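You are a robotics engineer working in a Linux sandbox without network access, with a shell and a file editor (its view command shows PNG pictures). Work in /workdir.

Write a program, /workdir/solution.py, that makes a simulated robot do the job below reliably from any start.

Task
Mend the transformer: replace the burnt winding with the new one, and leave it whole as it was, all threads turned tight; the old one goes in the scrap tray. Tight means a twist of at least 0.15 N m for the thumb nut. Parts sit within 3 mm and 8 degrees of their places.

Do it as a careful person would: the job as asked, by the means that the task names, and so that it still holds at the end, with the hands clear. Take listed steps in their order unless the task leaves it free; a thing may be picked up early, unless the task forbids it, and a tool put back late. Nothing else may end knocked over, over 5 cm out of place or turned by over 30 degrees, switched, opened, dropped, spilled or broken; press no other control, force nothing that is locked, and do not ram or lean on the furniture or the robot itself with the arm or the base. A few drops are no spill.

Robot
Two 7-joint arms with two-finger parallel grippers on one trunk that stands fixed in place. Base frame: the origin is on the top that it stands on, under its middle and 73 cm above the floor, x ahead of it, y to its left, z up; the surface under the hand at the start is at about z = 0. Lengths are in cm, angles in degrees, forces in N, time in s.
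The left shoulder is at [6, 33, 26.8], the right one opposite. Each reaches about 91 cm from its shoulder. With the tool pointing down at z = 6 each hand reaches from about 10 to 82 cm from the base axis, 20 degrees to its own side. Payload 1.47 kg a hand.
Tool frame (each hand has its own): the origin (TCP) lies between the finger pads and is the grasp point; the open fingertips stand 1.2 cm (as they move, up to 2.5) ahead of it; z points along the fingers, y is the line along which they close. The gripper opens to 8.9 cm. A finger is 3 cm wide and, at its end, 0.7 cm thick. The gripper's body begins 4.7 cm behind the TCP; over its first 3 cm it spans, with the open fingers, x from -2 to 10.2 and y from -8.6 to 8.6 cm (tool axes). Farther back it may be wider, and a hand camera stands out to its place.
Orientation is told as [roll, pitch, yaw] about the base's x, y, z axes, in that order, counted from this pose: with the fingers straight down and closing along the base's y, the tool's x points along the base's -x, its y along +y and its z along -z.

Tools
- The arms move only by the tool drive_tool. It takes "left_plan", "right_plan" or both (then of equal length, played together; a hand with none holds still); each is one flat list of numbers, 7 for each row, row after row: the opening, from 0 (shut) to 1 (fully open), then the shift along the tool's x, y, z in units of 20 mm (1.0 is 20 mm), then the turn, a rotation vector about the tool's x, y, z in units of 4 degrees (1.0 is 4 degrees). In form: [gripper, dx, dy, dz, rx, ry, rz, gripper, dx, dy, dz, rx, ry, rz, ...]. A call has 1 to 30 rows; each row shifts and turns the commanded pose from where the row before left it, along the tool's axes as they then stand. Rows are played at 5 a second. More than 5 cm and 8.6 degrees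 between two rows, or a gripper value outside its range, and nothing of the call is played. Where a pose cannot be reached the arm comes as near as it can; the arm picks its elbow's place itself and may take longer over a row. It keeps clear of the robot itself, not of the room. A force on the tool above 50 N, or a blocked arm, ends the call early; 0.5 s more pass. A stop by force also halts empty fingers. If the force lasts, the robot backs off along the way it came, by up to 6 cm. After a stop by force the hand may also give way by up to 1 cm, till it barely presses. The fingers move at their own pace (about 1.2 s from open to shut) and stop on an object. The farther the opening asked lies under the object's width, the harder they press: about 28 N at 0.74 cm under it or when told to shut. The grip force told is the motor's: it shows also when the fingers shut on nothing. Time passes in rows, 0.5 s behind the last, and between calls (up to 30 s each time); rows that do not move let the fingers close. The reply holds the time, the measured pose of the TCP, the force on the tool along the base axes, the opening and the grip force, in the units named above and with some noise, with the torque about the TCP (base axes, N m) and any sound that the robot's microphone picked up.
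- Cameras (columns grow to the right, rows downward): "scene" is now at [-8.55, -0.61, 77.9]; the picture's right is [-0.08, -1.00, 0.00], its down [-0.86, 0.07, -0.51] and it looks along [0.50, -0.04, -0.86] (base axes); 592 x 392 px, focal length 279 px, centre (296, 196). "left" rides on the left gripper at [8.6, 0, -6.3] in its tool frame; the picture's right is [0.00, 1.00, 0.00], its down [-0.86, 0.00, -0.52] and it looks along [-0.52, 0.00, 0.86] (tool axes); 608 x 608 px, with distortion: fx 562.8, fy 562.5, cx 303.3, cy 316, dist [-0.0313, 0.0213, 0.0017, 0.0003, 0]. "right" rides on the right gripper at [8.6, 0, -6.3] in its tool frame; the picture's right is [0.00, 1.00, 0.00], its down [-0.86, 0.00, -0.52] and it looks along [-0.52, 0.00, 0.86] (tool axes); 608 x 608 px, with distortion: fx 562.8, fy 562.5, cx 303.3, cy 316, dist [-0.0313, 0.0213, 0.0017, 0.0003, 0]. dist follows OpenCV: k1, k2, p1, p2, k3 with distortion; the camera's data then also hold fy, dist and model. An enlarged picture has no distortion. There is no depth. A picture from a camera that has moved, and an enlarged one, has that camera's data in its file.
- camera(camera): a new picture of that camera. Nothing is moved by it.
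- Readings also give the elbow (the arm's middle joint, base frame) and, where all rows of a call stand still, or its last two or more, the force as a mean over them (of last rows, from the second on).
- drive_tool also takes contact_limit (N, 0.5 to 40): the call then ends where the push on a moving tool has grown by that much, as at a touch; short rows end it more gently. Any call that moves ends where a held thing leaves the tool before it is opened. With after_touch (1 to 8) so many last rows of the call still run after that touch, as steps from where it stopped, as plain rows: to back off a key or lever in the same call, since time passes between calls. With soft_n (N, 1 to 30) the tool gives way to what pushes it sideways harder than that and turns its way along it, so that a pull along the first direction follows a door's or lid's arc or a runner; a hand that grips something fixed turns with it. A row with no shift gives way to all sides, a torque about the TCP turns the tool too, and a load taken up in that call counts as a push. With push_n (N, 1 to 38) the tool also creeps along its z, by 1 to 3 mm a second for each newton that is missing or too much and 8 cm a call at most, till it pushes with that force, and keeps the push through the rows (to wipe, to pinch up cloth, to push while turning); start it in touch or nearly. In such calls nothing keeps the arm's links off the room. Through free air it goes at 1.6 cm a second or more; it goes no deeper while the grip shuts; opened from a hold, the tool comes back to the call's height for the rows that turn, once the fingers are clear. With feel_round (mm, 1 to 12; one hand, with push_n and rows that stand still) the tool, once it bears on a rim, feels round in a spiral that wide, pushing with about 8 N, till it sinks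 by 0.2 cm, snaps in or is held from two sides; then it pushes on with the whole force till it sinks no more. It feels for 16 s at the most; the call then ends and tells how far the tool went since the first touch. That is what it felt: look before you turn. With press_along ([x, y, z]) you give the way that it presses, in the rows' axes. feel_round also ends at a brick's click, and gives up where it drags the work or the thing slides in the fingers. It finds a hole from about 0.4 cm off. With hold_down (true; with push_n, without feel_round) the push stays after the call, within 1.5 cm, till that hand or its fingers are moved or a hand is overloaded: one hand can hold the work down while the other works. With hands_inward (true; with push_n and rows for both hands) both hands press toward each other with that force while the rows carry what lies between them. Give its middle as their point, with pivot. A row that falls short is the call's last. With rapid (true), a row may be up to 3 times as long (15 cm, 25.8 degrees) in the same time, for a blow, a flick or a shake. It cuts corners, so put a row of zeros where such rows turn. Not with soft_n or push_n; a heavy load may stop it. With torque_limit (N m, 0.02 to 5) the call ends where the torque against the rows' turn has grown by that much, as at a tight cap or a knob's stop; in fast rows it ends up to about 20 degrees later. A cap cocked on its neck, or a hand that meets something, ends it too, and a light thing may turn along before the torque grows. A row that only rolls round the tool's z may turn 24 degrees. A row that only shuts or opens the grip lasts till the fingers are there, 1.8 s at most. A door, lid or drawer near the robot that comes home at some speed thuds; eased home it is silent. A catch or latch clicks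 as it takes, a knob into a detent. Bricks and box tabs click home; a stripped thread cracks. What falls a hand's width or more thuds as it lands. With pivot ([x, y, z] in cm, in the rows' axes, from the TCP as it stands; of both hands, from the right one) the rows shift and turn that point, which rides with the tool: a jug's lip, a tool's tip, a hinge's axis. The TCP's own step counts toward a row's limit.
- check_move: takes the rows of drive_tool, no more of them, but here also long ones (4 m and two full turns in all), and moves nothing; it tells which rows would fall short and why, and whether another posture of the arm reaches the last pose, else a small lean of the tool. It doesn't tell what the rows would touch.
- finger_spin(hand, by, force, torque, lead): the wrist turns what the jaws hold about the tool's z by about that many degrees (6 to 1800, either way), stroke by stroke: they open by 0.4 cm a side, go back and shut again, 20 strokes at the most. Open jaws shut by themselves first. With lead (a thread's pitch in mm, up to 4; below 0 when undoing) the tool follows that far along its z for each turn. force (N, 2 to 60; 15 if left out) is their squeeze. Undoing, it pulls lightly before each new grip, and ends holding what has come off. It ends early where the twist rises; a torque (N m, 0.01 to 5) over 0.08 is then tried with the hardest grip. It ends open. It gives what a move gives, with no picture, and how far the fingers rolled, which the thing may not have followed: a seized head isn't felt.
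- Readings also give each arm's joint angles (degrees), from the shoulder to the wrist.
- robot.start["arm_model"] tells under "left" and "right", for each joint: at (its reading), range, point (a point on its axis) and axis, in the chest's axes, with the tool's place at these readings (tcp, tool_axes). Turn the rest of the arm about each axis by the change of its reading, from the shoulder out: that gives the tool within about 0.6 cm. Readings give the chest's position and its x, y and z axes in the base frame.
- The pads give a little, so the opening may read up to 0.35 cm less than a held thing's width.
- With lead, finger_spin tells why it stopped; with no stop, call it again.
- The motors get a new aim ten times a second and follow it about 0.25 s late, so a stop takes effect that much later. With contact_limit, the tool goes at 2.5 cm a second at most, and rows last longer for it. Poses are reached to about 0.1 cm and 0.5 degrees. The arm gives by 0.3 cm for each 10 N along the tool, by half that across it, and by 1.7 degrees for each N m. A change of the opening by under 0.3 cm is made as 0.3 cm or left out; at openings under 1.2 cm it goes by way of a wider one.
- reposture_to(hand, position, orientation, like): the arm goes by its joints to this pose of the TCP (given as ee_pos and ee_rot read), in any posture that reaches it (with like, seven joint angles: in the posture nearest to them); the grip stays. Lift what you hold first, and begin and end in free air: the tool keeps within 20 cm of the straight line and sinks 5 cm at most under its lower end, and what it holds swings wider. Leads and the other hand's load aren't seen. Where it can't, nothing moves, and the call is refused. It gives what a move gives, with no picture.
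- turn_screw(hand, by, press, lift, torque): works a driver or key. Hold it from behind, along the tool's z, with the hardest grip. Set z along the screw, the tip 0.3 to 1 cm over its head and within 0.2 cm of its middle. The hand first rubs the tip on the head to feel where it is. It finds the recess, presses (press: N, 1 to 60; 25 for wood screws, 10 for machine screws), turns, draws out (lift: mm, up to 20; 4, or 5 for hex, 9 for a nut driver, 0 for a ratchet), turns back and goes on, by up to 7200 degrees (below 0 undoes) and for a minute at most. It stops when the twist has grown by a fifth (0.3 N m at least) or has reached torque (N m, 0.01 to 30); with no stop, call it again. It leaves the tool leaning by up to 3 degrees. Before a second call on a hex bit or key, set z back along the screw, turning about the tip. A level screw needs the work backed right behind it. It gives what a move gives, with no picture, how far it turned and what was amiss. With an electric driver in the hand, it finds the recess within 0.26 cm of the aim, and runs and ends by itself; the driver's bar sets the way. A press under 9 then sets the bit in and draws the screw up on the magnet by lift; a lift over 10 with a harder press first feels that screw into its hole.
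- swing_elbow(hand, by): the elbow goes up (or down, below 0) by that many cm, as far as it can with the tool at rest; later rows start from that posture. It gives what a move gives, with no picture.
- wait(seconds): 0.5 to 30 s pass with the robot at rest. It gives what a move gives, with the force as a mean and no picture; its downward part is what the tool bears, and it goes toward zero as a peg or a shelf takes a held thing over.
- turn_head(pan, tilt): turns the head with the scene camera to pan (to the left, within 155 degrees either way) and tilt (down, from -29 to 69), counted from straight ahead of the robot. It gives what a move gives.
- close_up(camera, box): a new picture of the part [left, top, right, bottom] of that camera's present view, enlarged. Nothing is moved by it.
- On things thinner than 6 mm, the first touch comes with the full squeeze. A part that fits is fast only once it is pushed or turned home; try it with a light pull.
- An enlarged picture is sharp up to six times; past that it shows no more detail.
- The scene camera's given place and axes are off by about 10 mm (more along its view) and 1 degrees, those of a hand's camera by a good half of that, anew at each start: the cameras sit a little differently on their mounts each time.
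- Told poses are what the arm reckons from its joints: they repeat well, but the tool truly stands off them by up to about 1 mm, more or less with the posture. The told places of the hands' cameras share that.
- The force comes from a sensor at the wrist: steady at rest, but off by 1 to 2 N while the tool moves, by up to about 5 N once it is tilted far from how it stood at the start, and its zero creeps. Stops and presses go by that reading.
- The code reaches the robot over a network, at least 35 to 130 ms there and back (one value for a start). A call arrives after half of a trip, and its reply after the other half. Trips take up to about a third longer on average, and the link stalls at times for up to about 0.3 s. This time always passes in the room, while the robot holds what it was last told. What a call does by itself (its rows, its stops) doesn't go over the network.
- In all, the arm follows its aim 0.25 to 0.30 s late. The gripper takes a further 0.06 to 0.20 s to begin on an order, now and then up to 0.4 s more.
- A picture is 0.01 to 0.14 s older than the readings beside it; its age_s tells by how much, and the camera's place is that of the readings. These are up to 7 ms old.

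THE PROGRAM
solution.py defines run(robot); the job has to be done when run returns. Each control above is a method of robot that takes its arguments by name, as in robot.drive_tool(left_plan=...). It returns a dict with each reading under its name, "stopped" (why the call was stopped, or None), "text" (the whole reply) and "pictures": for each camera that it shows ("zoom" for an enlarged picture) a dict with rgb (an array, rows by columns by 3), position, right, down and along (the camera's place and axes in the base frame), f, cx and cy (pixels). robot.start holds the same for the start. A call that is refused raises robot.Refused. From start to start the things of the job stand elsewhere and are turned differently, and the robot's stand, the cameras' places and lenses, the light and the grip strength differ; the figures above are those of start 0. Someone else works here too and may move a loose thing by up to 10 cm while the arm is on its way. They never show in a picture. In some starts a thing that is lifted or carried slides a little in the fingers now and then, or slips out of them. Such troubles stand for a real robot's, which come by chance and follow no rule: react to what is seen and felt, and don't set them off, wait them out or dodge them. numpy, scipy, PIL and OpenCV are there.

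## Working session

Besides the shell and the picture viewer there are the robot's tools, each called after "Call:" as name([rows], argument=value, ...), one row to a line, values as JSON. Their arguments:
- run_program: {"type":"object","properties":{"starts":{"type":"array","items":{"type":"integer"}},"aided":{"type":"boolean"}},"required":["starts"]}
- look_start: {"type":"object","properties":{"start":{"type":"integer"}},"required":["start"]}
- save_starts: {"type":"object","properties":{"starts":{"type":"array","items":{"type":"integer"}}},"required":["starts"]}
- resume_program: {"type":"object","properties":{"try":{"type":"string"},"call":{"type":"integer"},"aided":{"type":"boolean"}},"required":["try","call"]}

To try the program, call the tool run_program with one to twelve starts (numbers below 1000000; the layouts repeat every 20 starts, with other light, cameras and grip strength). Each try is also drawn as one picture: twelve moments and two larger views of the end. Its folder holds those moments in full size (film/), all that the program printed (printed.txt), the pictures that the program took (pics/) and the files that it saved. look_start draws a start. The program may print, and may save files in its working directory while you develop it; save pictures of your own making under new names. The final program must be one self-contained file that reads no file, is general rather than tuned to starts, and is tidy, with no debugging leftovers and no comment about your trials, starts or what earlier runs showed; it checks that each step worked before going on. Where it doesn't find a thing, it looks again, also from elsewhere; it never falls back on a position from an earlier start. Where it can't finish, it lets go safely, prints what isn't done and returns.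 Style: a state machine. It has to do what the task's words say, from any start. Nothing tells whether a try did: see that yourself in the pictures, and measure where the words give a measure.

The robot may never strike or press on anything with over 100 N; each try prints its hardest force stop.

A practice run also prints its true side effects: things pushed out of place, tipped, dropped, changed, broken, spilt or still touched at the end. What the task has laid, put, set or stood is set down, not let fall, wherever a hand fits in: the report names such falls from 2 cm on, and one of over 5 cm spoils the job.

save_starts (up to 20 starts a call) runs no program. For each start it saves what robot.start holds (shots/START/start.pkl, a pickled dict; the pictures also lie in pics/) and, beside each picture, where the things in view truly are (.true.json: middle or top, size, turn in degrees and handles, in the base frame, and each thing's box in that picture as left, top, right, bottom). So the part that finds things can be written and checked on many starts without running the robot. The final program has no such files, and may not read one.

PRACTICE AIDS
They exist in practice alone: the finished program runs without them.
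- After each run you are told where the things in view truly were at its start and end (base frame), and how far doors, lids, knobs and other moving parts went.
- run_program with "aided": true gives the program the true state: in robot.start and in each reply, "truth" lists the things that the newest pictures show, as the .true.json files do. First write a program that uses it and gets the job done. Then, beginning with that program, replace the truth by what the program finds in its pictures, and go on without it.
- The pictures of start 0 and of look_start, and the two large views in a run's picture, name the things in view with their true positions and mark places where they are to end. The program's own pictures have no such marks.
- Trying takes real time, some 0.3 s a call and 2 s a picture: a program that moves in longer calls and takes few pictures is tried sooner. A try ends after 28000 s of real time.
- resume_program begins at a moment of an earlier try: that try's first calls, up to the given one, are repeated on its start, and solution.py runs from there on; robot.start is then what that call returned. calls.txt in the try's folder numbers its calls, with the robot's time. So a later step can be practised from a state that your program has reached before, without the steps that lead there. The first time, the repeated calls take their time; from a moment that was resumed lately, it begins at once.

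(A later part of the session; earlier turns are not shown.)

```bash
cd /workdir; cat dev/src/a_head.py dev/src/b_shapes.py
```

```text
"""Mend the line output transformer: swap its burnt winding for the new one.

Lengths are in cm and angles in degrees; poses are 4 x 4 matrices in the base frame.
"""
import heapq
import math
from collections import Counter
from contextlib import suppress
from dataclasses import dataclass, field, replace
from enum import Enum, auto
from functools import cached_property, lru_cache
from itertools import islice, product

import cv2
import numpy as np
from scipy import ndimage
from scipy.optimize import least_squares
from scipy.spatial import cKDTree
from scipy.spatial.transform import Rotation


class Setback(Exception):
    """A step did not work; the state machine looks again and retries."""


class NoWay(Setback):
    """The hand has no room or no reach for a step, as far as is known."""


# ---------------------------------------------------------------- geometry

def wrap(angle, period=360.0):
    return (angle + period / 2) % period - period / 2


def shift(x=0.0, y=0.0, z=0.0):
    pose = np.eye(4)
    pose[:3, 3] = x, y, z
    return pose


def turn(x=0.0, y=0.0, z=0.0):
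    """Roll, pitch and yaw about fixed axes, in that order."""
    (cx, sx), (cy, sy), (cz, sz) = ((math.cos(angle), math.sin(angle)) for angle in map(math.radians, (x, y, z)))
    return np.array([[cz * cy, cz * sy * sx - sz * cx, cz * sy * cx + sz * sx, 0.0],
                     [sz * cy, sz * sy * sx + cz * cx, sz * sy * cx - cz * sx, 0.0],
                     [-sy, cy * sx, cy * cx, 0.0], [0.0, 0.0, 0.0, 1.0]])


def angles_of(pose):
    """The inverse of turn."""
    return [math.degrees(math.atan2(pose[2, 1], pose[2, 2])), -math.degrees(math.asin(np.clip(pose[2, 0], -1, 1))),
            heading(pose)]


def motion(step):
    """The pose for a shift and a rotation vector."""
    pose = shift(*step[:3])
    pose[:3, :3] = Rotation.from_rotvec(step[3:], degrees=True).as_matrix()
    return pose


def step_of(pose):
    return np.r_[pose[:3, 3], Rotation.from_matrix(pose[:3, :3]).as_rotvec(degrees=True)]


def inv(pose):
    return np.linalg.inv(pose)


def carry(pose, points):
    return np.asarray(points, float) @ pose[:3, :3].T + pose[:3, 3]


def heading(pose):
    return math.degrees(math.atan2(pose[1, 0], pose[0, 0]))


def lean(pose):
    return math.degrees(math.acos(np.clip(pose[2, 2], -1, 1)))


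def gap(a, b):
    return float(np.linalg.norm(a[:3, 3] - b[:3, 3]))


def alike(a, b, distance, angle):
    return gap(a, b) < distance and np.sum(a[:3, :3] * b[:3, :3]) > 1 + 2 * math.cos(math.radians(angle))


def level(pose):
    return shift(*pose[:2, 3]) @ turn(z=heading(pose))


def raised(pose, height):
    return shift(z=height) @ pose


def backed(pose, distance):
    """The tool drawn back along its fingers."""
    return pose @ shift(z=-distance)


def turned(pose, angle, point):
    """The pose turned about the upright through the point."""
    return shift(*point) @ turn(z=angle) @ shift(*-point) @ pose


def squared(pose, direction):
    """The pose turned about its own z until its x points most nearly along direction."""
    local = direction @ pose[:3, :3]
    return pose @ turn(z=math.degrees(math.atan2(local[1], local[0])))


def tool_pose(position, yaw, tilt=0.0, cant=0.0):
    """Fingers down and turned by yaw; cant slopes the line along which they close, tilt lifts the camera."""
    return shift(*position) @ turn(z=yaw) @ turn(x=cant) @ turn(y=180 + tilt)


def yaw_and_cant(across):
    """The angles at which the fingers close along that direction."""
    return math.degrees(math.atan2(-across[0], across[1])), math.degrees(math.asin(np.clip(across[2], -1, 1)))


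def tool_angles(pose):
    yaw, cant = yaw_and_cant(pose[:3, 1])
    return yaw, math.degrees(math.atan2(pose[2, 0], -pose[2, 2])), cant


def slant(pose):
    """How far the fingers are from pointing straight down."""
    return 180 - lean(pose)


def fingertip(opening):
    """How far the fingertips stand ahead of the TCP; they swing on 5.5 cm links."""
    return math.sqrt(5.5 ** 2 - (opening / 2 - 0.9) ** 2) - 3.0


# ---------------------------------------------------------------- shapes

ARM_LENGTH = 40.0


def disc(radius, x=0.0, y=0.0, corners=32, phase=0.0):
    angles = np.radians(phase + 360 * np.arange(corners) / corners)
    return np.c_[x + radius * np.cos(angles), y + radius * np.sin(angles)]


def oblong(length, width, x=0.0, y=0.0, radius=0.0):
    corners = np.array([[1, 1], [-1, 1], [-1, -1], [1, -1]]) * [length / 2 - radius, width / 2 - radius]
    if not radius:
        return corners + [x, y]
    return np.vstack([disc(radius, x + cx, y + cy, 16, 90 * k)[:5] for k, (cx, cy) in enumerate(corners)])


def along_outline(outline, spacing):
    """Evenly spaced points on an outline, with its direction there."""
    sides = np.roll(outline, -1, 0) - outline
    lengths = np.linalg.norm(sides, axis=1)
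    ends = np.cumsum(lengths)
    count = max(16, round(ends[-1] / spacing))
    places = (np.arange(count) + 0.5) * ends[-1] / count
    side = np.searchsorted(ends, places)
    directions = sides[side] / lengths[side, None]
    return outline[side] + directions * (places - ends[side] + lengths[side])[:, None], directions


def bounding_lines(outline):
    sides = np.roll(outline, -1, 0) - outline
    normals = np.c_[sides[:, 1], -sides[:, 0]] / np.linalg.norm(sides, axis=1)[:, None]
    return normals, np.sum(normals * outline, 1)


def passage(normals, offsets, origin, rays):
    """Where each ray enters and leaves a convex region, in shares of its length."""
    rates = rays @ normals.T
    rates[np.abs(rates) < 1e-9] = 1e-9
    shares = (offsets - normals @ origin) / rates
    return np.where(rates < 0, shares, -np.inf).max(1), np.where(rates > 0, shares, np.inf).min(1)


class Prism:
    """A convex outline drawn up from low to high, less its holes; marks are lines on its ends."""

    def __init__(self, outline, low, high, colour=None, holes=(), marks=(), weight=1.0):
        self.outline, self.low, self.high = outline, low, high
        self.colour, self.holes, self.marks, self.weight = colour, holes, marks, weight
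        self.walls = bounding_lines(outline)
        self.hole_walls = [bounding_lines(hole) for hole in holes]
        rims = [along_outline(line, 0.2) for line in (outline, *holes, *marks)]
        self.rim = np.vstack([np.c_[p, np.full(len(p), z)] for p, _ in rims for z in (high, low)])
        self.rim_direction = np.vstack([np.c_[d, np.zeros(len(d))] for _, d in rims for _ in (0, 1)])
        self.corners = np.vstack([np.c_[outline, np.full(len(outline), z)] for z in (low, high)])

    def edges(self, eye):
        """Points and directions of the rims and of the upright edges that show from eye."""
        normals, offsets = self.walls
        facing = normals @ eye[:2] > offsets
        shown = facing != np.roll(facing, 1) if len(facing) > 6 else facing | np.roll(facing, 1)
        heights = np.arange(self.low + 0.1, self.high, 0.2)
        upright = np.array([[*corner, z] for corner in self.outline[shown] for z in heights]).reshape(-1, 3)
        return (np.vstack([self.rim, upright]),
                np.vstack([self.rim_direction, np.tile([0, 0, 1], (len(upright), 1))]))

    def skin(self, spacing):
        """Points spread over the outside."""
        ring, _ = along_outline(self.outline, spacing)
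        ring = np.vstack([ring, self.outline]) if len(self.outline) <= 6 else ring
        heights = np.linspace(self.low, self.high, 2 + int((self.high - self.low) / spacing))
        low, high = self.outline.min(0), self.outline.max(0)
        grid = np.mgrid[low[0] + spacing / 2:high[0]:spacing, low[1] + spacing / 2:high[1]:spacing]
        ends = np.c_[grid.reshape(2, -1).T, np.full(grid[0].size, (self.low + self.high) / 2)]
        ends = ends[self.distance(ends) < 0, :2]
        return np.vstack([np.c_[ring, np.full(len(ring), z)] for z in heights]
                         + [np.c_[ends, np.full(len(ends), z)] for z in (self.low, self.high)])

    def hit(self, eye, rays, margin):
        """The share of each ray at which it meets the prism (grown by margin), or infinity."""
        slab = np.array([[1.0], [-1.0]]), np.array([self.high, -self.low]) + margin
        enter, leave = passage(*slab, eye[2:], rays[:, 2:])
        side_in, side_out = passage(self.walls[0], self.walls[1] + margin, eye[:2], rays[:, :2])
        enter, leave = np.maximum(enter, side_in), np.minimum(leave, side_out)
        for normals, offsets in self.hole_walls:
            hole_in, hole_out = passage(normals, offsets - margin, eye[:2], rays[:, :2])
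            enter = np.where((hole_in <= enter) & (enter < hole_out), hole_out, enter)
        return np.where((enter < leave) & (leave > 0), enter, np.inf)

    def distance(self, points):
        """How far the points are outside; below zero within."""
        side = (points[:, :2] @ self.walls[0].T - self.walls[1]).max(1)
        for normals, offsets in self.hole_walls:
            side = np.maximum(side, (offsets - points[:, :2] @ normals.T).min(1))
        return np.maximum(side, np.maximum(points[:, 2] - self.high, self.low - points[:, 2]))

    def moved(self, offset, weight):
        outline, *lines = (line + offset[:2] for line in (self.outline, *self.holes, *self.marks))
        return Prism(outline, self.low + offset[2], self.high + offset[2], self.colour,
                     lines[:len(self.holes)], lines[len(self.holes):], self.weight * weight)


@dataclass(eq=False)
class Body:
    shape: list
    pose: np.ndarray

    def distance(self, points):
        local = carry(inv(self.pose), points)
        return np.min([prism.distance(local) for prism in self.shape], 0)

    def skin(self, spacing):
        return carry(self.pose, np.vstack([prism.skin(spacing) for prism in self.shape]))

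    def corners(self):
        return carry(self.pose, np.vstack([prism.corners for prism in self.shape]))

    def lowest(self):
        return float(self.corners()[:, 2].min())


@lru_cache(64)
def finger_shape(opening):
    """Both fingers in the tool's frame."""
    tip = fingertip(opening)
    return [Prism(oblong(3.0, thickness, 0, side * (opening + thickness) / 2), -5.0, tip - back)
            for side in (1, -1) for thickness, back in ((0.72, 0.0), (1.3, 1.4), (2.8, 4.2))]


@lru_cache(64)
def gripper_shape(opening):
    """Fingers, links, camera and body, each with the room that it passes through on its way in."""
    return [*(Prism(prism.outline, -ARM_LENGTH, prism.high) for prism in finger_shape(opening)),
            Prism(oblong(4.0, max(11.0, opening + 8.4)), -ARM_LENGTH, -4.7),
            Prism(oblong(8.2, 4.4, 6.1), -ARM_LENGTH, -4.7),
            Prism(disc(4.2, corners=8), -ARM_LENGTH, -7.7)]


@lru_cache(64)
def gripper_corners(opening):
    """The gripper's corners, each with the height that it should keep above the bench."""
    corners = np.vstack([prism.corners for prism in gripper_shape(opening)])
    return corners, np.where(corners[:, 2] > -4.0, 0.08, 0.9)


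def headroom(pose, opening):
    """How much lower the gripper might go over the bare bench."""
    corners, margins = gripper_corners(opening)
    return pose[2, 3] + float((corners @ pose[2, :3] - margins).min())


# ---------------------------------------------------------------- the things of the job

@dataclass
class Pinch:
    """A way to take a thing: the point between the fingers and the line along which they close."""
    middle: tuple
    across: tuple
    width: float
    depth: float            # how far past the middle the fingertips may go


@dataclass(eq=False)
class Kind:
    """A sort of thing, with its origin under its middle. The first prism is the one that tells it."""
    shape: list
    period: float = 0.0     # the turn after which it looks the same, 0 if round
    two_sided: bool = False
    pinches: list = ()      # the first is the one for work on the frame
    rim: float = 0.0        # how far above its seat it meets what it goes onto
    rests: dict = field(default_factory=lambda: {0: 0})     # turns about its x at which it lies, with their play

    @property
    def width(self):
        return self.pinches[0].width

    @cached_property
    def middle(self):
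        return Body(self.shape[:1], np.eye(4)).corners().mean(0)

    @cached_property
    def size(self):
        return np.ptp(self.shape[0].outline, axis=0)

    def about_middle(self, roll, pitch=0.0, yaw=0.0):
        return turn(roll, pitch, yaw) @ shift(*-self.middle)

    def off_upright(self, roll):
        """How many degrees it is from standing when turned over by roll."""
        return abs(wrap(roll, 180 if self.two_sided else 360))

    def flipped(self, pose):
        return pose @ shift(*self.middle) @ self.about_middle(180)

    def resting(self, roll, yaw=0.0):
        """The pose in which it touches the bench when turned over by roll, its middle on the z axis."""
        pose = self.about_middle(roll, 0.0, yaw)
        return raised(pose, -Body(self.shape, pose).lowest())

    @cached_property
    def landings(self):
        """(roll at rest, degrees left to settle, pose) for each way to stand it on the bench."""
        return [(roll, abs(off), self.resting(roll + off))
                for roll, play in self.rests.items() for off in sorted({0, play, -play, play / 2, -play / 2})]


def diameters(height, width, depth):
    return [Pinch((0, 0, height), turn(z=angle)[:3, 0], width, depth) for angle in range(0, 180, 15)]


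def winding_kind(colour):
    return Kind([Prism(disc(2.6), 0.9, 2.5, colour, [disc(1.03)], [disc(2.2)]),
                 Prism(disc(1.03), 0.0, 3.4, "brown", [disc(0.8)], weight=0.6)],
                two_sided=True, pinches=diameters(1.7, 5.2, 0.8), rim=1.55, rests={0: 12, 180: 12, 90: 6, -90: 6})


STUD, LEG, STUD_TOP = 6.0, 2.2, 10.6
PITCH, THREAD = 0.1, 0.6
ALONG, ACROSS, UP = np.eye(3)
FRAME = Kind([Prism(oblong(15.0, 6.8), 1.55, 2.0, "brown"),
              Prism(oblong(16.95, 10.85), 0.0, 1.55, weight=0.3),
              Prism(oblong(6.15, 1.75), 2.0, 3.4, "grey", weight=0.3),
              Prism(disc(1.4, -LEG), 3.75, 6.45, "brown", [disc(1.03, -LEG)]),
              Prism(disc(1.03, -LEG), 3.4, 6.8, "brown", [disc(0.78, -LEG)]),
              *[Prism(disc(0.7, x), 3.4, 4.95, "grey", weight=0.5) for x in (LEG, -LEG)],
              *[Prism(disc(0.555, x, corners=6, phase=30), 2.0, 8.6) for x in (STUD, -STUD)],
              *[Prism(disc(0.3, x), 8.6, STUD_TOP - 0.05) for x in (STUD, -STUD)]], period=360)
TRAY = Kind([Prism(oblong(9.6, 12.6, radius=0.8), 0.0, 0.4, "red", weight=0.0),
             Prism(oblong(10.0, 13.0, radius=1.0), 0.0, 2.5, "red", [oblong(9.4, 12.4, radius=0.7)])], period=180)
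NUT = Kind([Prism(disc(1.272), 0.4, 1.4, "brass", [disc(0.305)]),
            Prism(disc(0.7), 0.0, 0.4, "brass", [disc(0.39)])],
           pinches=diameters(0.9, 2.55, 0.6), rim=1.0, rests={0: 20, 90: 12, -90: 12, 180: 20})
BAR = Kind([Prism(oblong(14.4, 2.0), 0.0, 1.0, "silver", [disc(0.385, STUD), disc(0.385, -STUD)])],
           period=180, two_sided=True, rim=2.0, rests={0: 52, 180: 52, 90: 0, -90: 0},
           pinches=[Pinch((x, 0, 0.5), across, width, 0.35)
                    for across, width in ((ACROSS, 2.0), (UP, 1.0)) for x in (0, -3, 3, -6, 6)])
CORE = Kind([Prism(oblong(6.15, 1.76), 2.22, 3.55, "grey"),
             *[Prism(disc(0.69, x), 0.0, 2.22, "grey") for x in (LEG, -LEG)]],
            period=180, rim=1.8, rests={0: 5, 90: 20, -90: 20, 180: 20},
            pinches=[*(Pinch((x, 0, 2.9), ACROSS, 1.8, 0.6) for x in (0, -LEG, LEG)),
                     Pinch((0, 0, 2.9), ALONG, 6.15, 0.6),
                     *(Pinch((x, 0, 1.78), UP, 3.55, 0.6) for x in (-LEG, LEG))])
COLLAR = Kind([Prism(disc(2.405), 0.0, 0.8, "red", [disc(1.16)])],
              two_sided=True, pinches=diameters(0.4, 4.8, 0.25), rim=0.9, rests={0: 45, 180: 45, 90: 0, -90: 0})
BURNT_WINDING, NEW_WINDING = winding_kind("sooty"), winding_kind("cream")
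```

```bash
cd /workdir; cat dev/src/c_sight.py dev/src/d_hand.py
```

```text
# ---------------------------------------------------------------- pictures

DIRECTIONS = 12
FAINT_EDGE = 0.006
FEWEST_POINTS = 25
# The least and the most warmth, greenness and lightness of each colour, counted from the bench's.
COLOURS = {
    "bench": ((-0.09, -0.03, -1.3), (0.09, 0.03, 0.7)),
    "brown": ((0.7, -0.18, -9.0), (1.9, 0.14, 0.15)),
    "red": ((0.55, -9.0, -9.0), (9.0, -0.15, 9.0)),
    "brass": ((0.7, 0.12, -9.0), (9.0, 9.0, 9.0)),
    "cream": ((0.35, 0.005, -0.9), (1.1, 0.22, 9.0)),
    "silver": ((0.15, -0.06, -0.9), (0.55, 0.04, 9.0)),
    "grey": ((0.17, -0.09, -1.8), (0.7, 0.02, 0.15)),
    "sooty": ((0.3, -0.2, -9.0), (1.3, 0.05, -0.1)),
}
GLINTING = ("brass", "cream", "silver")


def sample(image, pixels):
    flat = np.asarray(pixels, np.float32).reshape(-1, 2)
    grid = np.resize(flat, (len(flat) // 256 + 1, 256, 2))
    values = cv2.remap(image, grid, None, cv2.INTER_LINEAR).reshape(-1, *image.shape[2:])
    return values[:len(flat)].reshape(np.shape(pixels)[:-1] + image.shape[2:])


def patches(mask, width):
    """How much more of the mask lies in a patch of that width, in pixels, than round it."""
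    small = cv2.resize(mask, None, fx=0.25, fy=0.25, interpolation=cv2.INTER_AREA)
    inner, outer = (cv2.GaussianBlur(small, (0, 0), width * share) for share in (0.07, 0.2))
    return cv2.resize(np.maximum(inner - outer, 0), mask.shape[::-1])


def commonest_tint(views):
    tints = np.vstack([view.tint[::6, ::6].reshape(-1, 3) for view in views])
    tint = np.median(tints, 0)
    for radius in (0.2, 0.1, 0.05):
        apart = np.linalg.norm(tints[:, :2] - tint[:2], axis=1)
        tint = np.median(tints[apart <= max(radius, apart.min())], 0)
    return tint


@dataclass
class Mount:
    """How the hand camera truly sits, relative to its told place, and how it sees the bench."""
    pose: np.ndarray = field(default_factory=lambda: np.eye(4))
    bench: np.ndarray = field(default_factory=lambda: np.zeros(3))


class View:
    """A picture from the hand camera, freed of distortion, with the tool's pose at the time."""

    def __init__(self, picture, tool, opening, mount):
        self.lens = np.array([[picture["f"], 0, picture["cx"]],
                              [0, picture.get("fy", picture["f"]), picture["cy"]], [0, 0, 1]])
        rgb = cv2.undistort(np.asarray(picture["rgb"]), self.lens, np.asarray(picture.get("dist", [0.0] * 5)))
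        rgb = cv2.GaussianBlur(rgb.astype(np.float32) / 255, (0, 0), 0.9)
        self.size = np.array(rgb.shape[1::-1])
        self.told = shift(*picture["position"])
        axes = np.c_[picture["right"], picture["down"], picture["along"]]
        self.told[:3, :3] = Rotation.from_matrix(axes).as_matrix()
        self.tool, self.mount, self.slack = tool, mount, Mount()
        self.fingers = Body(finger_shape(opening), tool)
        tone = np.sqrt(rgb + 0.02)
        grey = tone.mean(2, keepdims=True)
        tone = grey + 2.0 * (tone - grey)
        self.slopes = [cv2.Sobel(tone, -1, *order, scale=1 / 8) for order in ((1, 0), (0, 1))]
        red, green, blue = np.moveaxis(np.log(rgb + 0.03), 2, 0)
        self.tint = np.dstack([red - blue, green - (red + blue) / 2, (red + green + blue) / 3])
        self.glare = rgb.min(2) > 0.92
        self.masks, self.edge_maps = {}, {}

    @property
    def camera(self):
        return self.told @ self.mount.pose @ self.slack.pose

    def project(self, points):
        local = carry(inv(self.camera), points)
        return local[..., :2] / np.maximum(local[..., 2:], 1e-3) * np.diag(self.lens)[:2] + self.lens[:2, 2]

    def rays(self, pixels):
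        flat = (np.asarray(pixels, float) - self.lens[:2, 2]) / np.diag(self.lens)[:2]
        return np.concatenate([flat, np.ones_like(flat[..., :1])], -1) @ self.camera[:3, :3].T

    def at_height(self, pixels, height):
        eye, rays = self.camera[:3, 3], self.rays(pixels)
        return eye + rays * (height - eye[2]) / np.minimum(rays[..., 2:], -0.05)

    def scale(self, point):
        """Pixels to the cm at that point."""
        return self.lens[0, 0] / np.linalg.norm(point - self.camera[:3, 3])

    def within(self, pixels, border=6):
        return ((pixels > border) & (pixels < self.size - 1 - border)).all(-1)

    def shows(self, points, bodies, margin=-0.02):
        """Which points are in the picture and hidden neither by the bodies nor by the fingers."""
        shown = self.within(self.project(points))
        for body, grown in [(self.fingers, 0.08)] + [(body, margin) for body in bodies]:
            back = inv(body.pose)
            eye = carry(back, self.camera[:3, 3])
            rays = carry(back, points) - eye
            for prism in body.shape:
                shown[shown] = prism.hit(eye, rays[shown], grown) > 1
        return shown

    def mask(self, colour):
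        if colour not in self.masks:
            low, high = (np.add(bound, self.mount.bench) for bound in COLOURS[colour])
            mask = ((self.tint > low) & (self.tint < high)).all(2)
            self.masks[colour] = mask | self.glare if colour in GLINTING else mask
        return self.masks[colour].astype(np.float32)

    def cover(self, prism, pose):
        """The pixels that the prism covers, with a small margin."""
        hull = cv2.convexHull(np.clip(self.project(carry(pose, prism.corners)), -1e4, 1e4).astype(np.int32))
        image = cv2.fillConvexPoly(np.zeros(self.glare.shape, np.uint8), hull, 1)
        return cv2.polylines(image, [hull], True, 1, 7) > 0

    def unexplained(self, colour, bodies):
        """Where the picture has that colour although neither the fingers nor the bodies account for it."""
        mask = self.mask(colour)
        for prism in self.fingers.shape:
            mask[self.cover(prism, self.tool)] = 0
        for body in bodies:
            for prism in body.shape:
                if prism.colour:
                    mask[self.cover(prism, body.pose) & (self.mask(prism.colour) > 0)] = 0
        return mask

    def likeness(self, body, others):
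        """The share of the body's visible faces that has the colour it should."""
        corners = np.clip(self.project(body.corners()), 0, self.size)
        low, high = corners.min(0), corners.max(0)
        pixels = np.mgrid[low[0]:high[0]:40j, low[1]:high[1]:40j].reshape(2, -1).T
        back = inv(body.pose)
        eye, rays = carry(back, self.camera[:3, 3]), self.rays(pixels) @ back[:3, :3].T
        depths = np.array([prism.hit(eye, rays, -0.08) for prism in body.shape])
        met = np.isfinite(depths.min(0))
        met[met] = self.shows(carry(body.pose, eye + rays[met] * depths.min(0)[met, None]), others, 0.1)
        colours = np.array([prism.colour or "" for prism in body.shape])[depths.argmin(0)]
        shares = [sample(self.mask(colour), pixels[met & (colours == colour)])
                  for colour in set(colours[met]) - {""}]
        return float(np.concatenate(shares).mean()) if shares else 0.0

    def strength(self, pixels, normals):
        """How steeply the colour changes along the normals."""
        across, down = (sample(slope, pixels) for slope in self.slopes)
        nx, ny = normals[..., :1], normals[..., 1:]
        steep = np.linalg.norm(across * nx + down * ny, axis=-1)
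        return np.maximum(steep - 0.7 * np.linalg.norm(down * nx - across * ny, axis=-1), 0)

    def edge_map(self, slop):
        """For each direction and each slop-th pixel, how clearly an edge runs that way close by."""
        if slop not in self.edge_maps:
            across, down = self.slopes
            xx, xy, yy = (across ** 2).sum(2), (across * down).sum(2), (down ** 2).sum(2)
            power = np.hypot(xx - yy, 2 * xy)
            clear = power / (power + (2 * FAINT_EDGE) ** 2)
            direction = np.arctan2(2 * xy, xx - yy)
            around = cv2.getStructuringElement(cv2.MORPH_ELLIPSE, (2 * slop + 1,) * 2)
            maps = (clear * np.maximum(np.cos(direction - 2 * math.pi * k / DIRECTIONS), 0) ** 6
                    for k in range(DIRECTIONS))
            self.edge_maps[slop] = np.array(
                [cv2.blur(cv2.dilate(one, around), (slop + 1,) * 2)[::slop, ::slop].copy() for one in maps])
        return self.edge_maps[slop]


class Trace:
    """The edges of a body that a view should show, and where it does show them."""

    def __init__(self, body, view, others):
        self.body, self.view = body, view
        eye = carry(inv(body.pose), view.camera[:3, 3])
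        edges = [(*prism.edges(eye), prism.weight) for prism in body.shape if prism.weight]
        points, directions = (np.vstack([edge[k] for edge in edges]) for k in (0, 1))
        weights = np.concatenate([np.full(len(edge[0]), edge[2]) for edge in edges])
        shown = view.shows(carry(body.pose, points), [body, *others])
        self.points, self.directions, self.weights = points[shown], directions[shown], weights[shown]

    def __len__(self):
        return len(self.points)

    def pixels(self):
        start = self.view.project(carry(self.body.pose, self.points))
        run = self.view.project(carry(self.body.pose, self.points + 0.01 * self.directions)) - start
        return start, run[:, ::-1] * [1, -1] / np.maximum(np.linalg.norm(run, axis=1), 1e-6)[:, None]

    def search(self, spread):
        """For each point, the distance in pixels to the likeliest edge nearby, and its clearness."""
        pixels, normals = self.pixels()
        steps = np.arange(-math.ceil(2 * spread) - 2, math.ceil(2 * spread) + 3.0)
        line = pixels[:, None] + steps[:, None] * normals[:, None]
        beside = normals[:, None, ::-1] * [1.5, -1.5]
        profile = np.mean([self.view.strength(line + k * beside, normals[:, None]) for k in (-1, 0, 1)], 0)
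        before, here, after = profile[:, :-2], profile[:, 1:-1], profile[:, 2:]
        offsets = steps[1:-1] + np.clip(0.5 * (after - before) / (2 * here - before - after + 1e-9), -0.5, 0.5)
        clear = (here >= before) * (here > after) * here ** 2 / (here ** 2 + FAINT_EDGE ** 2)
        merit = clear * np.exp(-0.5 * (offsets / spread) ** 2)
        best = np.arange(len(merit)), merit.argmax(1)
        return offsets[best], merit[best] * self.weights

    def gradients(self):
        """How the edge points move, in pixels along their normals, with the body and with the camera."""
        _, normals = self.pixels()
        relative = inv(self.view.camera) @ self.body.pose
        local = carry(relative, self.points)
        scaled = normals * self.view.lens[0, 0] / local[:, 2:]
        by_camera = np.c_[scaled, -np.sum(scaled * local[:, :2], 1) / local[:, 2]]
        by_body = by_camera @ relative[:3, :3]
        return (np.c_[by_body, np.radians(np.cross(self.points, by_body))],
                -np.c_[by_camera, np.radians(np.cross(local, by_camera))])

    def scores(self, edges, slop, radius):
        """How well the trace lies on the edge map for each shift within radius, in steps of slop pixels."""
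        pixels, normals = (part[::1 + len(self) // 250] for part in self.pixels())
        weights = self.weights[::1 + len(self) // 250]
        steps = np.arange(-radius, radius + 1)
        bins = np.round(np.arctan2(normals[:, 1], normals[:, 0]) * DIRECTIONS / math.pi).astype(int) % DIRECTIONS
        columns, rows = (np.clip(np.round(pixels[:, k, None] / slop).astype(int) + steps, 0, edges.shape[2 - k] - 1)
                         for k in (0, 1))
        found = edges[bins[:, None, None], rows[:, :, None], columns[:, None, :]]
        return np.tensordot((weights / weights.sum()).astype(np.float32), found, 1)

    def support(self):
        """The share of the trace that lies on edges, with all directions counting alike."""
        _, normals = self.pixels()
        found, sought = (np.linalg.det(normals.T * weights @ normals + 0.01 * np.eye(2))
                         for weights in (self.search(1.5)[1], self.weights))
        return math.sqrt(found / sought)


def adjust(traces, freedom, spreads=(4, 3, 2, 1.5, 1.2, 1.0)):
    """Move bodies and mounts until the traces lie on the pictures' edges.

    freedom lists (body or mount, how far it may plausibly be off in six directions, the axes of these).
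    """
    slots = {id(item): slice(6 * k, 6 * k + 6) for k, (item, _, _) in enumerate(freedom)}
    stiffness = np.zeros((6 * len(freedom),) * 2)
    for item, leeway, axes in freedom:
        local = inv(axes) @ item.pose
        to_axes = np.kron(np.eye(2), local[:3, :3])
        to_axes[:3, 3:] = np.radians(np.cross(local[:3, 3], local[:3, :3].T).T)
        stiffness[slots[id(item)], slots[id(item)]] = to_axes.T / np.maximum(leeway, 1e-3) ** 2 @ to_axes
    moved = np.zeros(len(stiffness))
    for spread in spreads:
        matrix, pull = stiffness.copy(), -stiffness @ moved
        for trace in filter(len, traces):
            offsets, merit = trace.search(spread)
            by_body, by_camera = trace.gradients()
            rates = np.zeros((len(trace), len(moved)))
            for item, part in ((trace.body, by_body), (trace.view.mount, by_camera), (trace.view.slack, by_camera)):
                if id(item) in slots:
                    rates[:, slots[id(item)]] = part
            weighted = rates.T * merit * 0.15
            matrix += weighted @ rates
            pull += weighted @ offsets
        step = np.linalg.solve(matrix, pull)
        moved += step
        for item, _, _ in freedom:
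            item.pose = item.pose @ motion(step[slots[id(item)]])


def rating(body, views, others):
    """How well the pictures bear the body out, in edges and in colour, from 0 to 1."""
    traces = [trace for view in views if len(trace := Trace(body, view, others)) >= FEWEST_POINTS]
    merits = [trace.support() * min(1.0, trace.view.likeness(body, others) / 0.6) for trace in traces]
    return float(np.average(merits, weights=list(map(len, traces)))) if traces else 0.0


def evidence(body, views, others):
    """The edges of the body that the pictures show, less those that they fail to show."""
    traces = filter(len, (Trace(body, view, others) for view in views))
    return sum(np.sum(trace.search(1.5)[1] - 0.35 * trace.weights) for trace in traces)


def matches(shape, guesses, reach, views, others=(), rise=0.0, masks=None):
    """The guessed poses, each shifted by up to reach and rise to suit the edges (on the masks), the best first."""
    middle = Body(shape, guesses[0]).corners().mean(0)
    scale = max(view.scale(middle) for view in views)
    slop = 4 if masks or reach * scale > 40 else 2
    counts = [math.floor(span * scale / slop) for span in (reach, reach, rise)]
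    offsets = np.mgrid[tuple(slice(-count, count + 1) for count in counts)].reshape(3, -1).T * slop / scale
    shifts = [(view.project(middle + offsets) - view.project(middle)) / slop for view in views]
    radius = math.ceil(np.abs(shifts).max())
    maps = [view.edge_map(slop) for view in views]
    if masks:
        maps = [edges * (0.3 + 0.7 * cv2.dilate(masks[view], np.ones((11, 11)))[::slop, ::slop])
                for view, edges in zip(views, maps)]
    found = []
    for guess in guesses:
        total, points = np.zeros(len(offsets)), FEWEST_POINTS
        for view, edges, moved in zip(views, maps, shifts):
            if len(trace := Trace(Body(shape, guess), view, others)):
                total += len(trace) * sample(trace.scores(edges, slop, radius), moved + radius)
                points += len(trace)
        found.append((total.max() / points, shift(*offsets[total.argmax()]) @ guess))
    return [pose for _, pose in sorted(found, key=lambda pair: -pair[0])]


def fit(shape, pose, views, others, leeway, axes=None):
    """The pose close by at which the pictures show the shape, and its rating."""
    body = Body(shape, pose)
    for spreads in ((6, 4, 3, 2), (2, 1.5, 1.2, 1.0)):
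        pivot = shift(*body.pose[:3, 3]) if axes is None else axes
        adjust([Trace(body, view, others) for view in views], [(body, leeway, pivot)], spreads)
    return body.pose, rating(body, views, others)


def find_near(shape, guesses, reach, views, others, leeway, axes=None):
    """The pose within reach of one of the guesses at which the pictures show the shape, and its rating."""
    return fit(shape, matches(shape, guesses, reach, views, others)[0], views, others, leeway, axes)


# ---------------------------------------------------------------- the arm

FULL_OPENING = 8.9
WRIST_RANGE = 140.0
NEAREST_REACH, FARTHEST_REACH = 20.0, 58.0
HAND_LENGTH = 22.0
HIGH = 36.0


class Hand:
    """One arm. It keeps track of the commanded pose, which the rows build on."""

    def __init__(self, robot, side, reading):
        self.robot, self.side, self.reading = robot, side, reading
        self.mirror = 1 if side == "right" else -1
        self.shoulder = np.array([6.0, -33.0 * self.mirror, 26.8])
        self.aim, self.opening = self.pose, self.width

    def read(self, name):
        return self.reading[f"{self.side}_{name}"]

    @property
    def pose(self):
        return shift(*self.read("ee_pos")) @ turn(*self.read("ee_rot")) @ turn(y=180)

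    @property
    def width(self):
        return self.read("grip_width")

    def azimuth(self, point):
        return math.degrees(math.atan2(point[1] - self.shoulder[1], point[0] - self.shoulder[0]))

    def wrist(self, point, yaw):
        """The wrist angle that this yaw takes at this place; also the yaw for a wrist angle."""
        return wrap(self.azimuth(point) - yaw + 180)

    def wrist_at(self, pose):
        return self.wrist(pose[:3, 3], tool_angles(pose)[0])

    def radius(self, point):
        return float(np.linalg.norm(point[:2] - self.shoulder[:2]))

    def within_radii(self, point, least, most):
        """The nearest point at the same height that lies between these distances from the shoulder."""
        radius = self.radius(point)
        return point + (point - self.shoulder) * (1, 1, 0) * (np.clip(radius, least, most) / radius - 1)

    def rows(self, poses):
        plan, last = [], self.aim
        for pose in poses:
            step = step_of(inv(last) @ pose)
            plan += [min(1.0, self.opening / FULL_OPENING), *(step[:3] / 2), *(step[3:] / 4)]
            last = pose
        return {f"{self.side}_plan": [float(number) for number in plan]}

    def straight(self, start, goal, stride=4.0):
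        step = step_of(inv(start) @ goal)
        count = max(1, math.ceil(np.linalg.norm(step[:3]) / stride),
                    math.ceil(np.linalg.norm(step[3:]) / 8))
        return [start @ motion(step * (k + 1) / count) for k in range(count)]

    def route(self, start, goal):
        """Poses on the way to goal that keep off the shoulder and the wrist within its range."""
        ends = [np.r_[pose[:3, 3], self.wrist_at(pose), tool_angles(pose)[1:]] for pose in (start, goal)]
        nearest = min(NEAREST_REACH, *map(self.radius, ends))
        poses, last = [], start
        for share in np.linspace(0, 1, 121)[1:]:
            *point, wrist, tilt, cant = ends[0] + share * (ends[1] - ends[0])
            point = self.within_radii(np.array(point), nearest, math.inf)
            pose = tool_pose(point, self.wrist(point, wrist), tilt, cant)
            step = step_of(inv(last) @ pose)
            if np.linalg.norm(step[:3]) > 3.4 or np.linalg.norm(step[3:]) > 5.8:
                poses.append(last := pose)
        return poses + self.straight(last, goal)

    def reaches(self, poses):
        if len(poses) > 30:
            poses = [poses[round(k)] for k in np.linspace(0, len(poses) - 1, 30)]
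        return "every row is in reach" in self.robot.check_move(**self.rows(poses))["text"]

    def play(self, poses, free=True, **limits):
        """Follow the poses; tells whether the move ran to its end."""
        for first in range(0, len(poses), 30):
            part = poses[first:first + 30]
            path = [self.aim] + part
            self.reading = self.robot.drive_tool(**self.rows(part), **limits)
            self.aim = part[-1]
            if "the measured one" in self.reading["text"]:
                self.aim = self.pose
                return False
            if self.reading["stopped"]:
                along = [p for a, b in zip(path, path[1:]) for p in [a] + self.straight(a, b, 0.04)]
                self.aim = min(along, key=lambda pose: np.linalg.norm(
                    step_of(inv(pose) @ self.pose) * [1, 1, 1, 0.1, 0.1, 0.1]))
                return False
            if "out of reach" in self.reading["text"]:
                self.aim = self.pose
                raise NoWay("the arm fell short")
            if "push_n" in limits:
                self.aim = shift(*(self.pose - self.aim)[:3, 3]) @ self.aim
            elif free:
                self.aim = self.aim @ motion(0.5 * step_of(inv(self.aim) @ self.pose))
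        return True

    def line(self, goal, stride=4.0, rest=0, **limits):
        return self.play(self.straight(self.aim, goal, stride) + [goal] * rest, **limits)

    def rise(self, height, **limits):
        return self.line(raised(self.aim, height), **limits)

    def roll(self, angle, stride=24.0, **limits):
        count = math.ceil(abs(angle) / stride)
        return self.play([self.aim @ turn(z=angle * (k + 1) / count) for k in range(count)], **limits)

    def grip(self, opening):
        self.opening = opening
        self.play([self.aim], free=False)

    def pause(self, seconds):
        self.reading = self.robot.wait(seconds=seconds)

    def draw_in(self):
        """Up and in as far as it goes, so that the arm has room to change its posture."""
        for radius in (math.inf, 30):
            point = self.within_radii(np.maximum(self.aim[:3, 3], (-math.inf, -math.inf, HIGH + 1)), 0, radius)
            with suppress(NoWay):
                self.line(shift(*point - self.aim[:3, 3]) @ self.aim)

    def reposture(self, goal, swivel=0.0):
        """Go to goal with the elbow up and the wrist unwound; swivel turns the shoulder under it."""
        like = [self.mirror * self.azimuth(goal[:3, 3]) - swivel, 0.0, swivel, 95.0, 0.0, 90.0,
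                self.mirror * self.wrist_at(goal)]
        self.reading = self.robot.reposture_to(hand=self.side, position=goal[:3, 3].tolist(),
                                               orientation=angles_of(goal @ turn(y=180)), like=like)
        self.aim = self.pose
        if gap(self.aim, goal) > 2:
            raise Setback(f"the {self.side} arm was held up")
```

```bash
cd /workdir; cat dev/src/e_scene.py
```

```text
# ---------------------------------------------------------------- what is known of the bench

TALLEST = 28.0
GLIMPSED, SEEN, FOUND, WELL_SEEN = 0.45, 0.53, 0.6, 0.73
ON_BENCH = (1.0, 1.0, 0.08, 0.3, 0.3, 5.0)
ON_SEAT = (0.1, 0.1, 0.03, 0.3, 0.3, 1.0)
ANYHOW = (1.0, 1.0, 1.0, 15.0, 15.0, 15.0)


@dataclass(eq=False)
class Thing:
    name: str
    kind: Kind
    place: str                  # "frame", "loose", "tray", "hand" or "lost"
    seat: tuple = None          # where it belongs on the frame
    pose: np.ndarray = None     # where it is, or was last seen
    thread: float = 0.0         # how far a nut stands above its seat
    tight: bool = False
    stops: list = field(default_factory=list)       # where it has been put down

    @property
    def shape(self):
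        return self.kind.shape

    @property
    def body(self):
        return Body(self.shape, self.pose)

    @property
    def middle(self):
        return carry(self.pose, self.kind.middle)

    @property
    def stands(self):
        """Whether it is upright on the bench."""
        return lean(self.pose) < 3 and self.pose[2, 3] < 0.3


def swung(pose, angles):
    return [turned(pose, angle, pose[:3, 3]) for angle in angles]


def attitudes(kind, anyhow):
    """Poses over the origin in which the kind rests on the bench or, if anyhow, all poses about the origin."""
    step = 6 if kind is BAR else 10 if kind.size[0] > 8 else 18
    yaws = range(0, max(180, int(kind.period)), step)
    top = 180 if kind.two_sided else 360
    if not anyhow:
        return [kind.resting(roll, yaw) for roll in kind.rests if roll % 360 < top
                for yaw in (yaws if kind.period or roll % 180 else (0,))]
    pitches = sorted(range(-54, 55, max(9, step)), key=abs) if kind.period else (0,)
    rolls = range(0, top, {BAR: 45, CORE: 30}.get(kind, 18))
    return [kind.about_middle(*angles) for angles in product(rolls, pitches, yaws)]


def settled(kind, pose):
    """The pose in its plainest form, made exact if it is close to one of rest on the bench."""
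    middle = carry(pose, kind.middle)
    if kind.two_sided and pose[2, 2] < 0:
        pose = kind.flipped(pose)
    if not kind.period:
        pose = squared(pose, np.cross(UP, pose[:3, 2]))
    for roll in kind.rests:
        exact = shift(*middle[:2]) @ kind.resting(roll, heading(pose))
        if np.abs(Body(kind.shape, exact).corners() - Body(kind.shape, pose).corners()).max() < 0.33:
            return exact
    return pose


class Scene:
    """The things of the job, and for every other spot of the bench how high something may stand there."""

    def __init__(self):
        self.mount, self.calibrated = Mount(), False
        self.frame, self.tray = Thing("transformer", FRAME, "lost"), Thing("scrap tray", TRAY, "lost")
        self.burnt = Thing("burnt winding", BURNT_WINDING, "frame", (LEG, 0, 3.4))
        self.new = Thing("new winding", NEW_WINDING, "lost", (LEG, 0, 3.4))
        self.parts = [self.burnt, self.new,
                      Thing("collar", COLLAR, "frame", (LEG, 0, 5.9)),
                      Thing("upper core", CORE, "frame", (0, 0, 5.0)),
                      Thing("clamp bar", BAR, "frame", (0, 0, 8.6)),
                      Thing("first thumb nut", NUT, "frame", (STUD, 0, 9.6)),
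                      Thing("second thumb nut", NUT, "frame", (-STUD, 0, 9.6))]
        self.cells = np.mgrid[-25:75.0, -75:55.0, :1].transpose(1, 2, 3, 0)[:, :, 0]
        self.heights = np.full(self.cells.shape[:2], TALLEST)
        self.mirages = []       # poses at which a close look did not show what was expected

    def seat(self, part):
        return self.frame.pose @ shift(*part.seat) @ shift(z=part.thread)

    def assembly(self, without=None):
        """The shape of the frame with the parts that are on it."""
        return FRAME.shape + [prism.moved(np.add(part.seat, (0, 0, part.thread)), 0.5) for part in self.parts
                              if part.place == "frame" and part is not without for prism in part.shape]

    def bodies(self, without=None):
        bodies = [thing.body for thing in (self.tray, *self.parts)
                  if thing.place in ("loose", "tray", "hand") and thing is not without]
        if self.frame.place == "loose" and self.frame is not without:
            bodies.append(Body(self.assembly(without), self.frame.pose))
        return bodies

    def shape_of(self, thing):
        return self.assembly() if thing is self.frame else thing.shape

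    def over_frame(self, points, margin):
        local = carry(inv(self.frame.pose), points)
        return (np.abs(local[..., :2]) < np.add((8.5, 5.5), margin)).all(-1)

    def on_seat(self, part):
        """Whether the part's pose is that of its seat, within 3 mm and 6 degrees."""
        offset = inv(self.seat(part)) @ part.pose
        twist = wrap(heading(offset), part.kind.period) if part.kind.period else 0.0
        return np.abs(offset[:3, 3]).max() < 0.3 and max(lean(offset), abs(twist)) < 6

    def in_tray(self, part):
        local = carry(inv(self.tray.pose), part.middle)
        return bool((np.abs(local) < (*(TRAY.size / 2 - 0.5), 3.3)).all())

    # the map of heights

    def carve(self, view):
        """Nothing stands where the camera looks through to the bare bench."""
        bare = cv2.erode(cv2.medianBlur(view.mask("bench"), 5), np.ones((5, 5)))
        for height in np.arange(0.0, TALLEST, 1.5):
            pixels = view.project(self.cells + height * UP)
            free = view.within(pixels) & (sample(bare, pixels) > 0.5)
            self.heights[free] = np.minimum(self.heights[free], height)

    def cells_under(self, points, margin):
        """Which cells lie within margin of the outline round the points."""
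        outline = cv2.convexHull(points[:, :2].astype(np.float32))[:, 0].astype(float)
        return Prism(outline, -99, 99).distance(self.cells.reshape(-1, 3)).reshape(self.heights.shape) < margin

    def off_the_walls(self, point):
        """The nearest point over which the hand can turn: a wall may stand wherever the bench is seen to end."""
        behind = [(-30, -70, 0), (-30, 70, 0)]
        inner = self.cells[self.cells_under(np.vstack([self.cells[self.heights == 0], behind]), -16.0)]
        return inner[np.linalg.norm(inner - point, axis=1).argmin()]

    def explain(self, thing):
        """The bench under a thing that was found holds nothing else."""
        self.heights[self.cells_under(thing.body.corners(), 1.5)] = 0

    def obstacles(self, without=None):
        """Points on all that the gripper has to keep off."""
        cross = ndimage.generate_binary_structure(2, 1)
        heights = ndimage.maximum_filter(self.heights, footprint=cross)
        beside = ndimage.minimum_filter(heights, footprint=cross)
        tops = (self.cells + heights[..., None] * UP)[heights > 0]
        sides = [self.cells[(beside < height) & (height < heights)] + height * UP
                 for height in np.arange(1.0, TALLEST, 2.0)]
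        return np.vstack([tops, *sides, *(body.skin(0.6) for body in self.bodies(without))])

    # finding things

    def confirm(self, thing, views, reach=0.8):
        """Look for the thing close to where it should be, and put its pose right."""
        start = level(thing.pose) if thing in (self.frame, self.tray) else thing.pose
        guesses = swung(start, (0, -5, 5) if thing.kind.period else (0,))
        pose, merit = find_near(self.shape_of(thing), guesses, reach, views, self.bodies(thing), ON_BENCH)
        if merit > SEEN:
            thing.pose = pose
        return merit > SEEN

    def intrudes(self, thing, pose, depth):
        """Whether at that pose the thing would be that deep in the bench or in another thing."""
        skin = Body(thing.shape, pose).skin(0.7)
        return skin[:, 2].min() < -depth or any(np.mean(other.distance(skin) < 0.1 - depth / 2) > 0.08
                                                for other in self.bodies(thing))

    def examine(self, thing, pose, views):
        """The pose close by that suits the views best, and its rating."""
        kind, shape, others = thing.kind, self.shape_of(thing), self.bodies(thing)
        if not self.calibrated:
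            return fit(shape, pose, views, others, (1, 1, 1, 1, 1, 5))
        if not thing.seat or len(views) < 2:
            return fit(shape, pose, views, others, ON_BENCH)
        pose, _ = fit(shape, pose, views, others, ANYHOW, shift(*carry(pose, kind.middle)))
        starts = [pose, kind.flipped(pose)] if kind is NUT else [pose]
        if kind is BAR:
            starts += matches(shape, [pose @ shift(x) for x in (0, -3, 3)], 2.0, views, others)[:1]
        pose, merit = max((fit(shape, start, views, others, ANYHOW, shift(*carry(start, kind.middle)))
                           for start in starts), key=lambda pair: evidence(Body(shape, pair[0]), views, others))
        return settled(kind, pose), 0.0 if self.intrudes(thing, pose, 0.4) else merit

    def spots(self, thing, masks):
        """The points at which the views agree best on a patch of the thing's colour."""
        kind = thing.kind
        near_bare = ndimage.minimum_filter(self.heights, 5 + int(kind.size[1])) == 0
        floor = self.cells[near_bare] if self.calibrated else self.cells.reshape(-1, 3)
        points = floor + kind.middle[2] * UP
        if thing.seat and thing.pose is not None:
            over = floor[self.over_frame(floor, 3.0)]
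            points = np.vstack([floor + 0.8 * UP, floor + 2.0 * UP, *(over + z * UP for z in range(3, 12))])
        votes, voters = np.zeros(len(points)), np.full(len(points), 0.7)
        for view, mask in masks.items():
            width = math.sqrt(kind.size.prod()) * view.scale(view.at_height(view.size / 2, 2.0))
            shown = view.shows(points, [])
            votes[shown] += sample(patches(mask, width), view.project(points[shown]))
            voters += shown
        votes /= voters
        spots = []
        while len(spots) < 8 and votes.max() > 0.01:
            spots.append(points[votes.argmax()])
            votes[np.linalg.norm(points - spots[-1], axis=1) < 2 + kind.size[0] / 4] = 0
        return spots

    def poses_at(self, thing, spot, masks, anyhow):
        """(pose, rating) for the ways in which the thing may lie at the spot."""
        kind = thing.kind
        views = [view for view in masks if view.shows(spot[None], [])[0]]
        views = sorted(views, key=lambda view: np.abs(view.project(spot) - view.size / 2).max())
        views = views[:4 if self.calibrated else 1]
        if len(views) < 1 + anyhow:
            return []
        guesses = [shift(*spot[:2 + anyhow]) @ pose for pose in attitudes(kind, anyhow)]
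        poses = matches(self.shape_of(thing), guesses, 0.25 * kind.size.max() + 1.2, views,
                        rise=1.8 * anyhow, masks=masks if thing.seat else None)
        poses = (pose for pose in poses[:150] if not self.intrudes(thing, pose, 0.9))
        return [self.examine(thing, pose, views) for pose in islice(poses, 8 if anyhow else 2)]

    def candidates(self, thing, views):
        """(pose, rating) wherever the views seem to show the thing, the likeliest first."""
        masks = {view: view.unexplained(thing.shape[0].colour, self.bodies(thing)) for view in views}
        spots, found = self.spots(thing, masks), []
        trials = [(spot, False) for spot in spots if spot[2] < 4]
        if thing.seat and thing.pose is not None:
            found.append(self.examine(thing, raised(self.seat(thing), THREAD * (thing.kind is NUT)), views))
            trials += [(spot, True) for spot in spots[:5]]
        for spot, anyhow in trials:
            if self.calibrated and any(merit > WELL_SEEN for _, merit in found):
                break
            found += self.poses_at(thing, spot, masks, anyhow)
        return sorted((pair for pair in found if pair[1] > GLIMPSED), key=lambda pair: -pair[1])

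    def calibrate(self, views):
        """Work out the camera's mount and the frame's pose from views all round the frame."""
        frame = Body(self.assembly(), level(self.frame.pose))
        marks = np.array([[x, y, z] for x in (-7, 7) for y, z in ((-4, 2), (4, 2), (0, 10))], float)
        sightings = []
        for view in views:
            pose, merit = find_near(frame.shape, swung(frame.pose, (0, -4, 4)), 4.0, [view], [], (1, 1, 1, 2, 2, 3))
            if merit > SEEN:
                sightings.append((view, view.project(carry(pose, marks))))
        if len(sightings) < 5:
            raise Setback("the transformer is not seen from enough sides")
        start = frame.pose

        def misfit(values):
            self.mount.pose, frame.pose = motion(values[:6]), start @ shift(*values[6:8]) @ turn(z=values[8])
            return np.concatenate([values[:6], *((view.project(carry(frame.pose, marks)) - pixels).ravel()
                                                 for view, pixels in sightings)])

        misfit(least_squares(misfit, np.zeros(9), loss="soft_l1").x)
        views = [view for view, _ in sightings]
        for spreads in ((3, 2), (1.5, 1.2, 1.0, 1.0)):
            adjust([Trace(frame, view, []) for view in views],
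                   [(self.mount, [0.5] * 6, self.mount.pose), (frame, (1, 1, 0, 0, 0, 2), frame.pose),
                    *((view.slack, [0.05] * 6, view.slack.pose) for view in views)], spreads)
        if rating(frame, views, []) < 0.65:
            raise Setback("the views of the transformer do not agree")
        self.frame.pose, self.frame.place, self.calibrated = frame.pose, "loose", True
```

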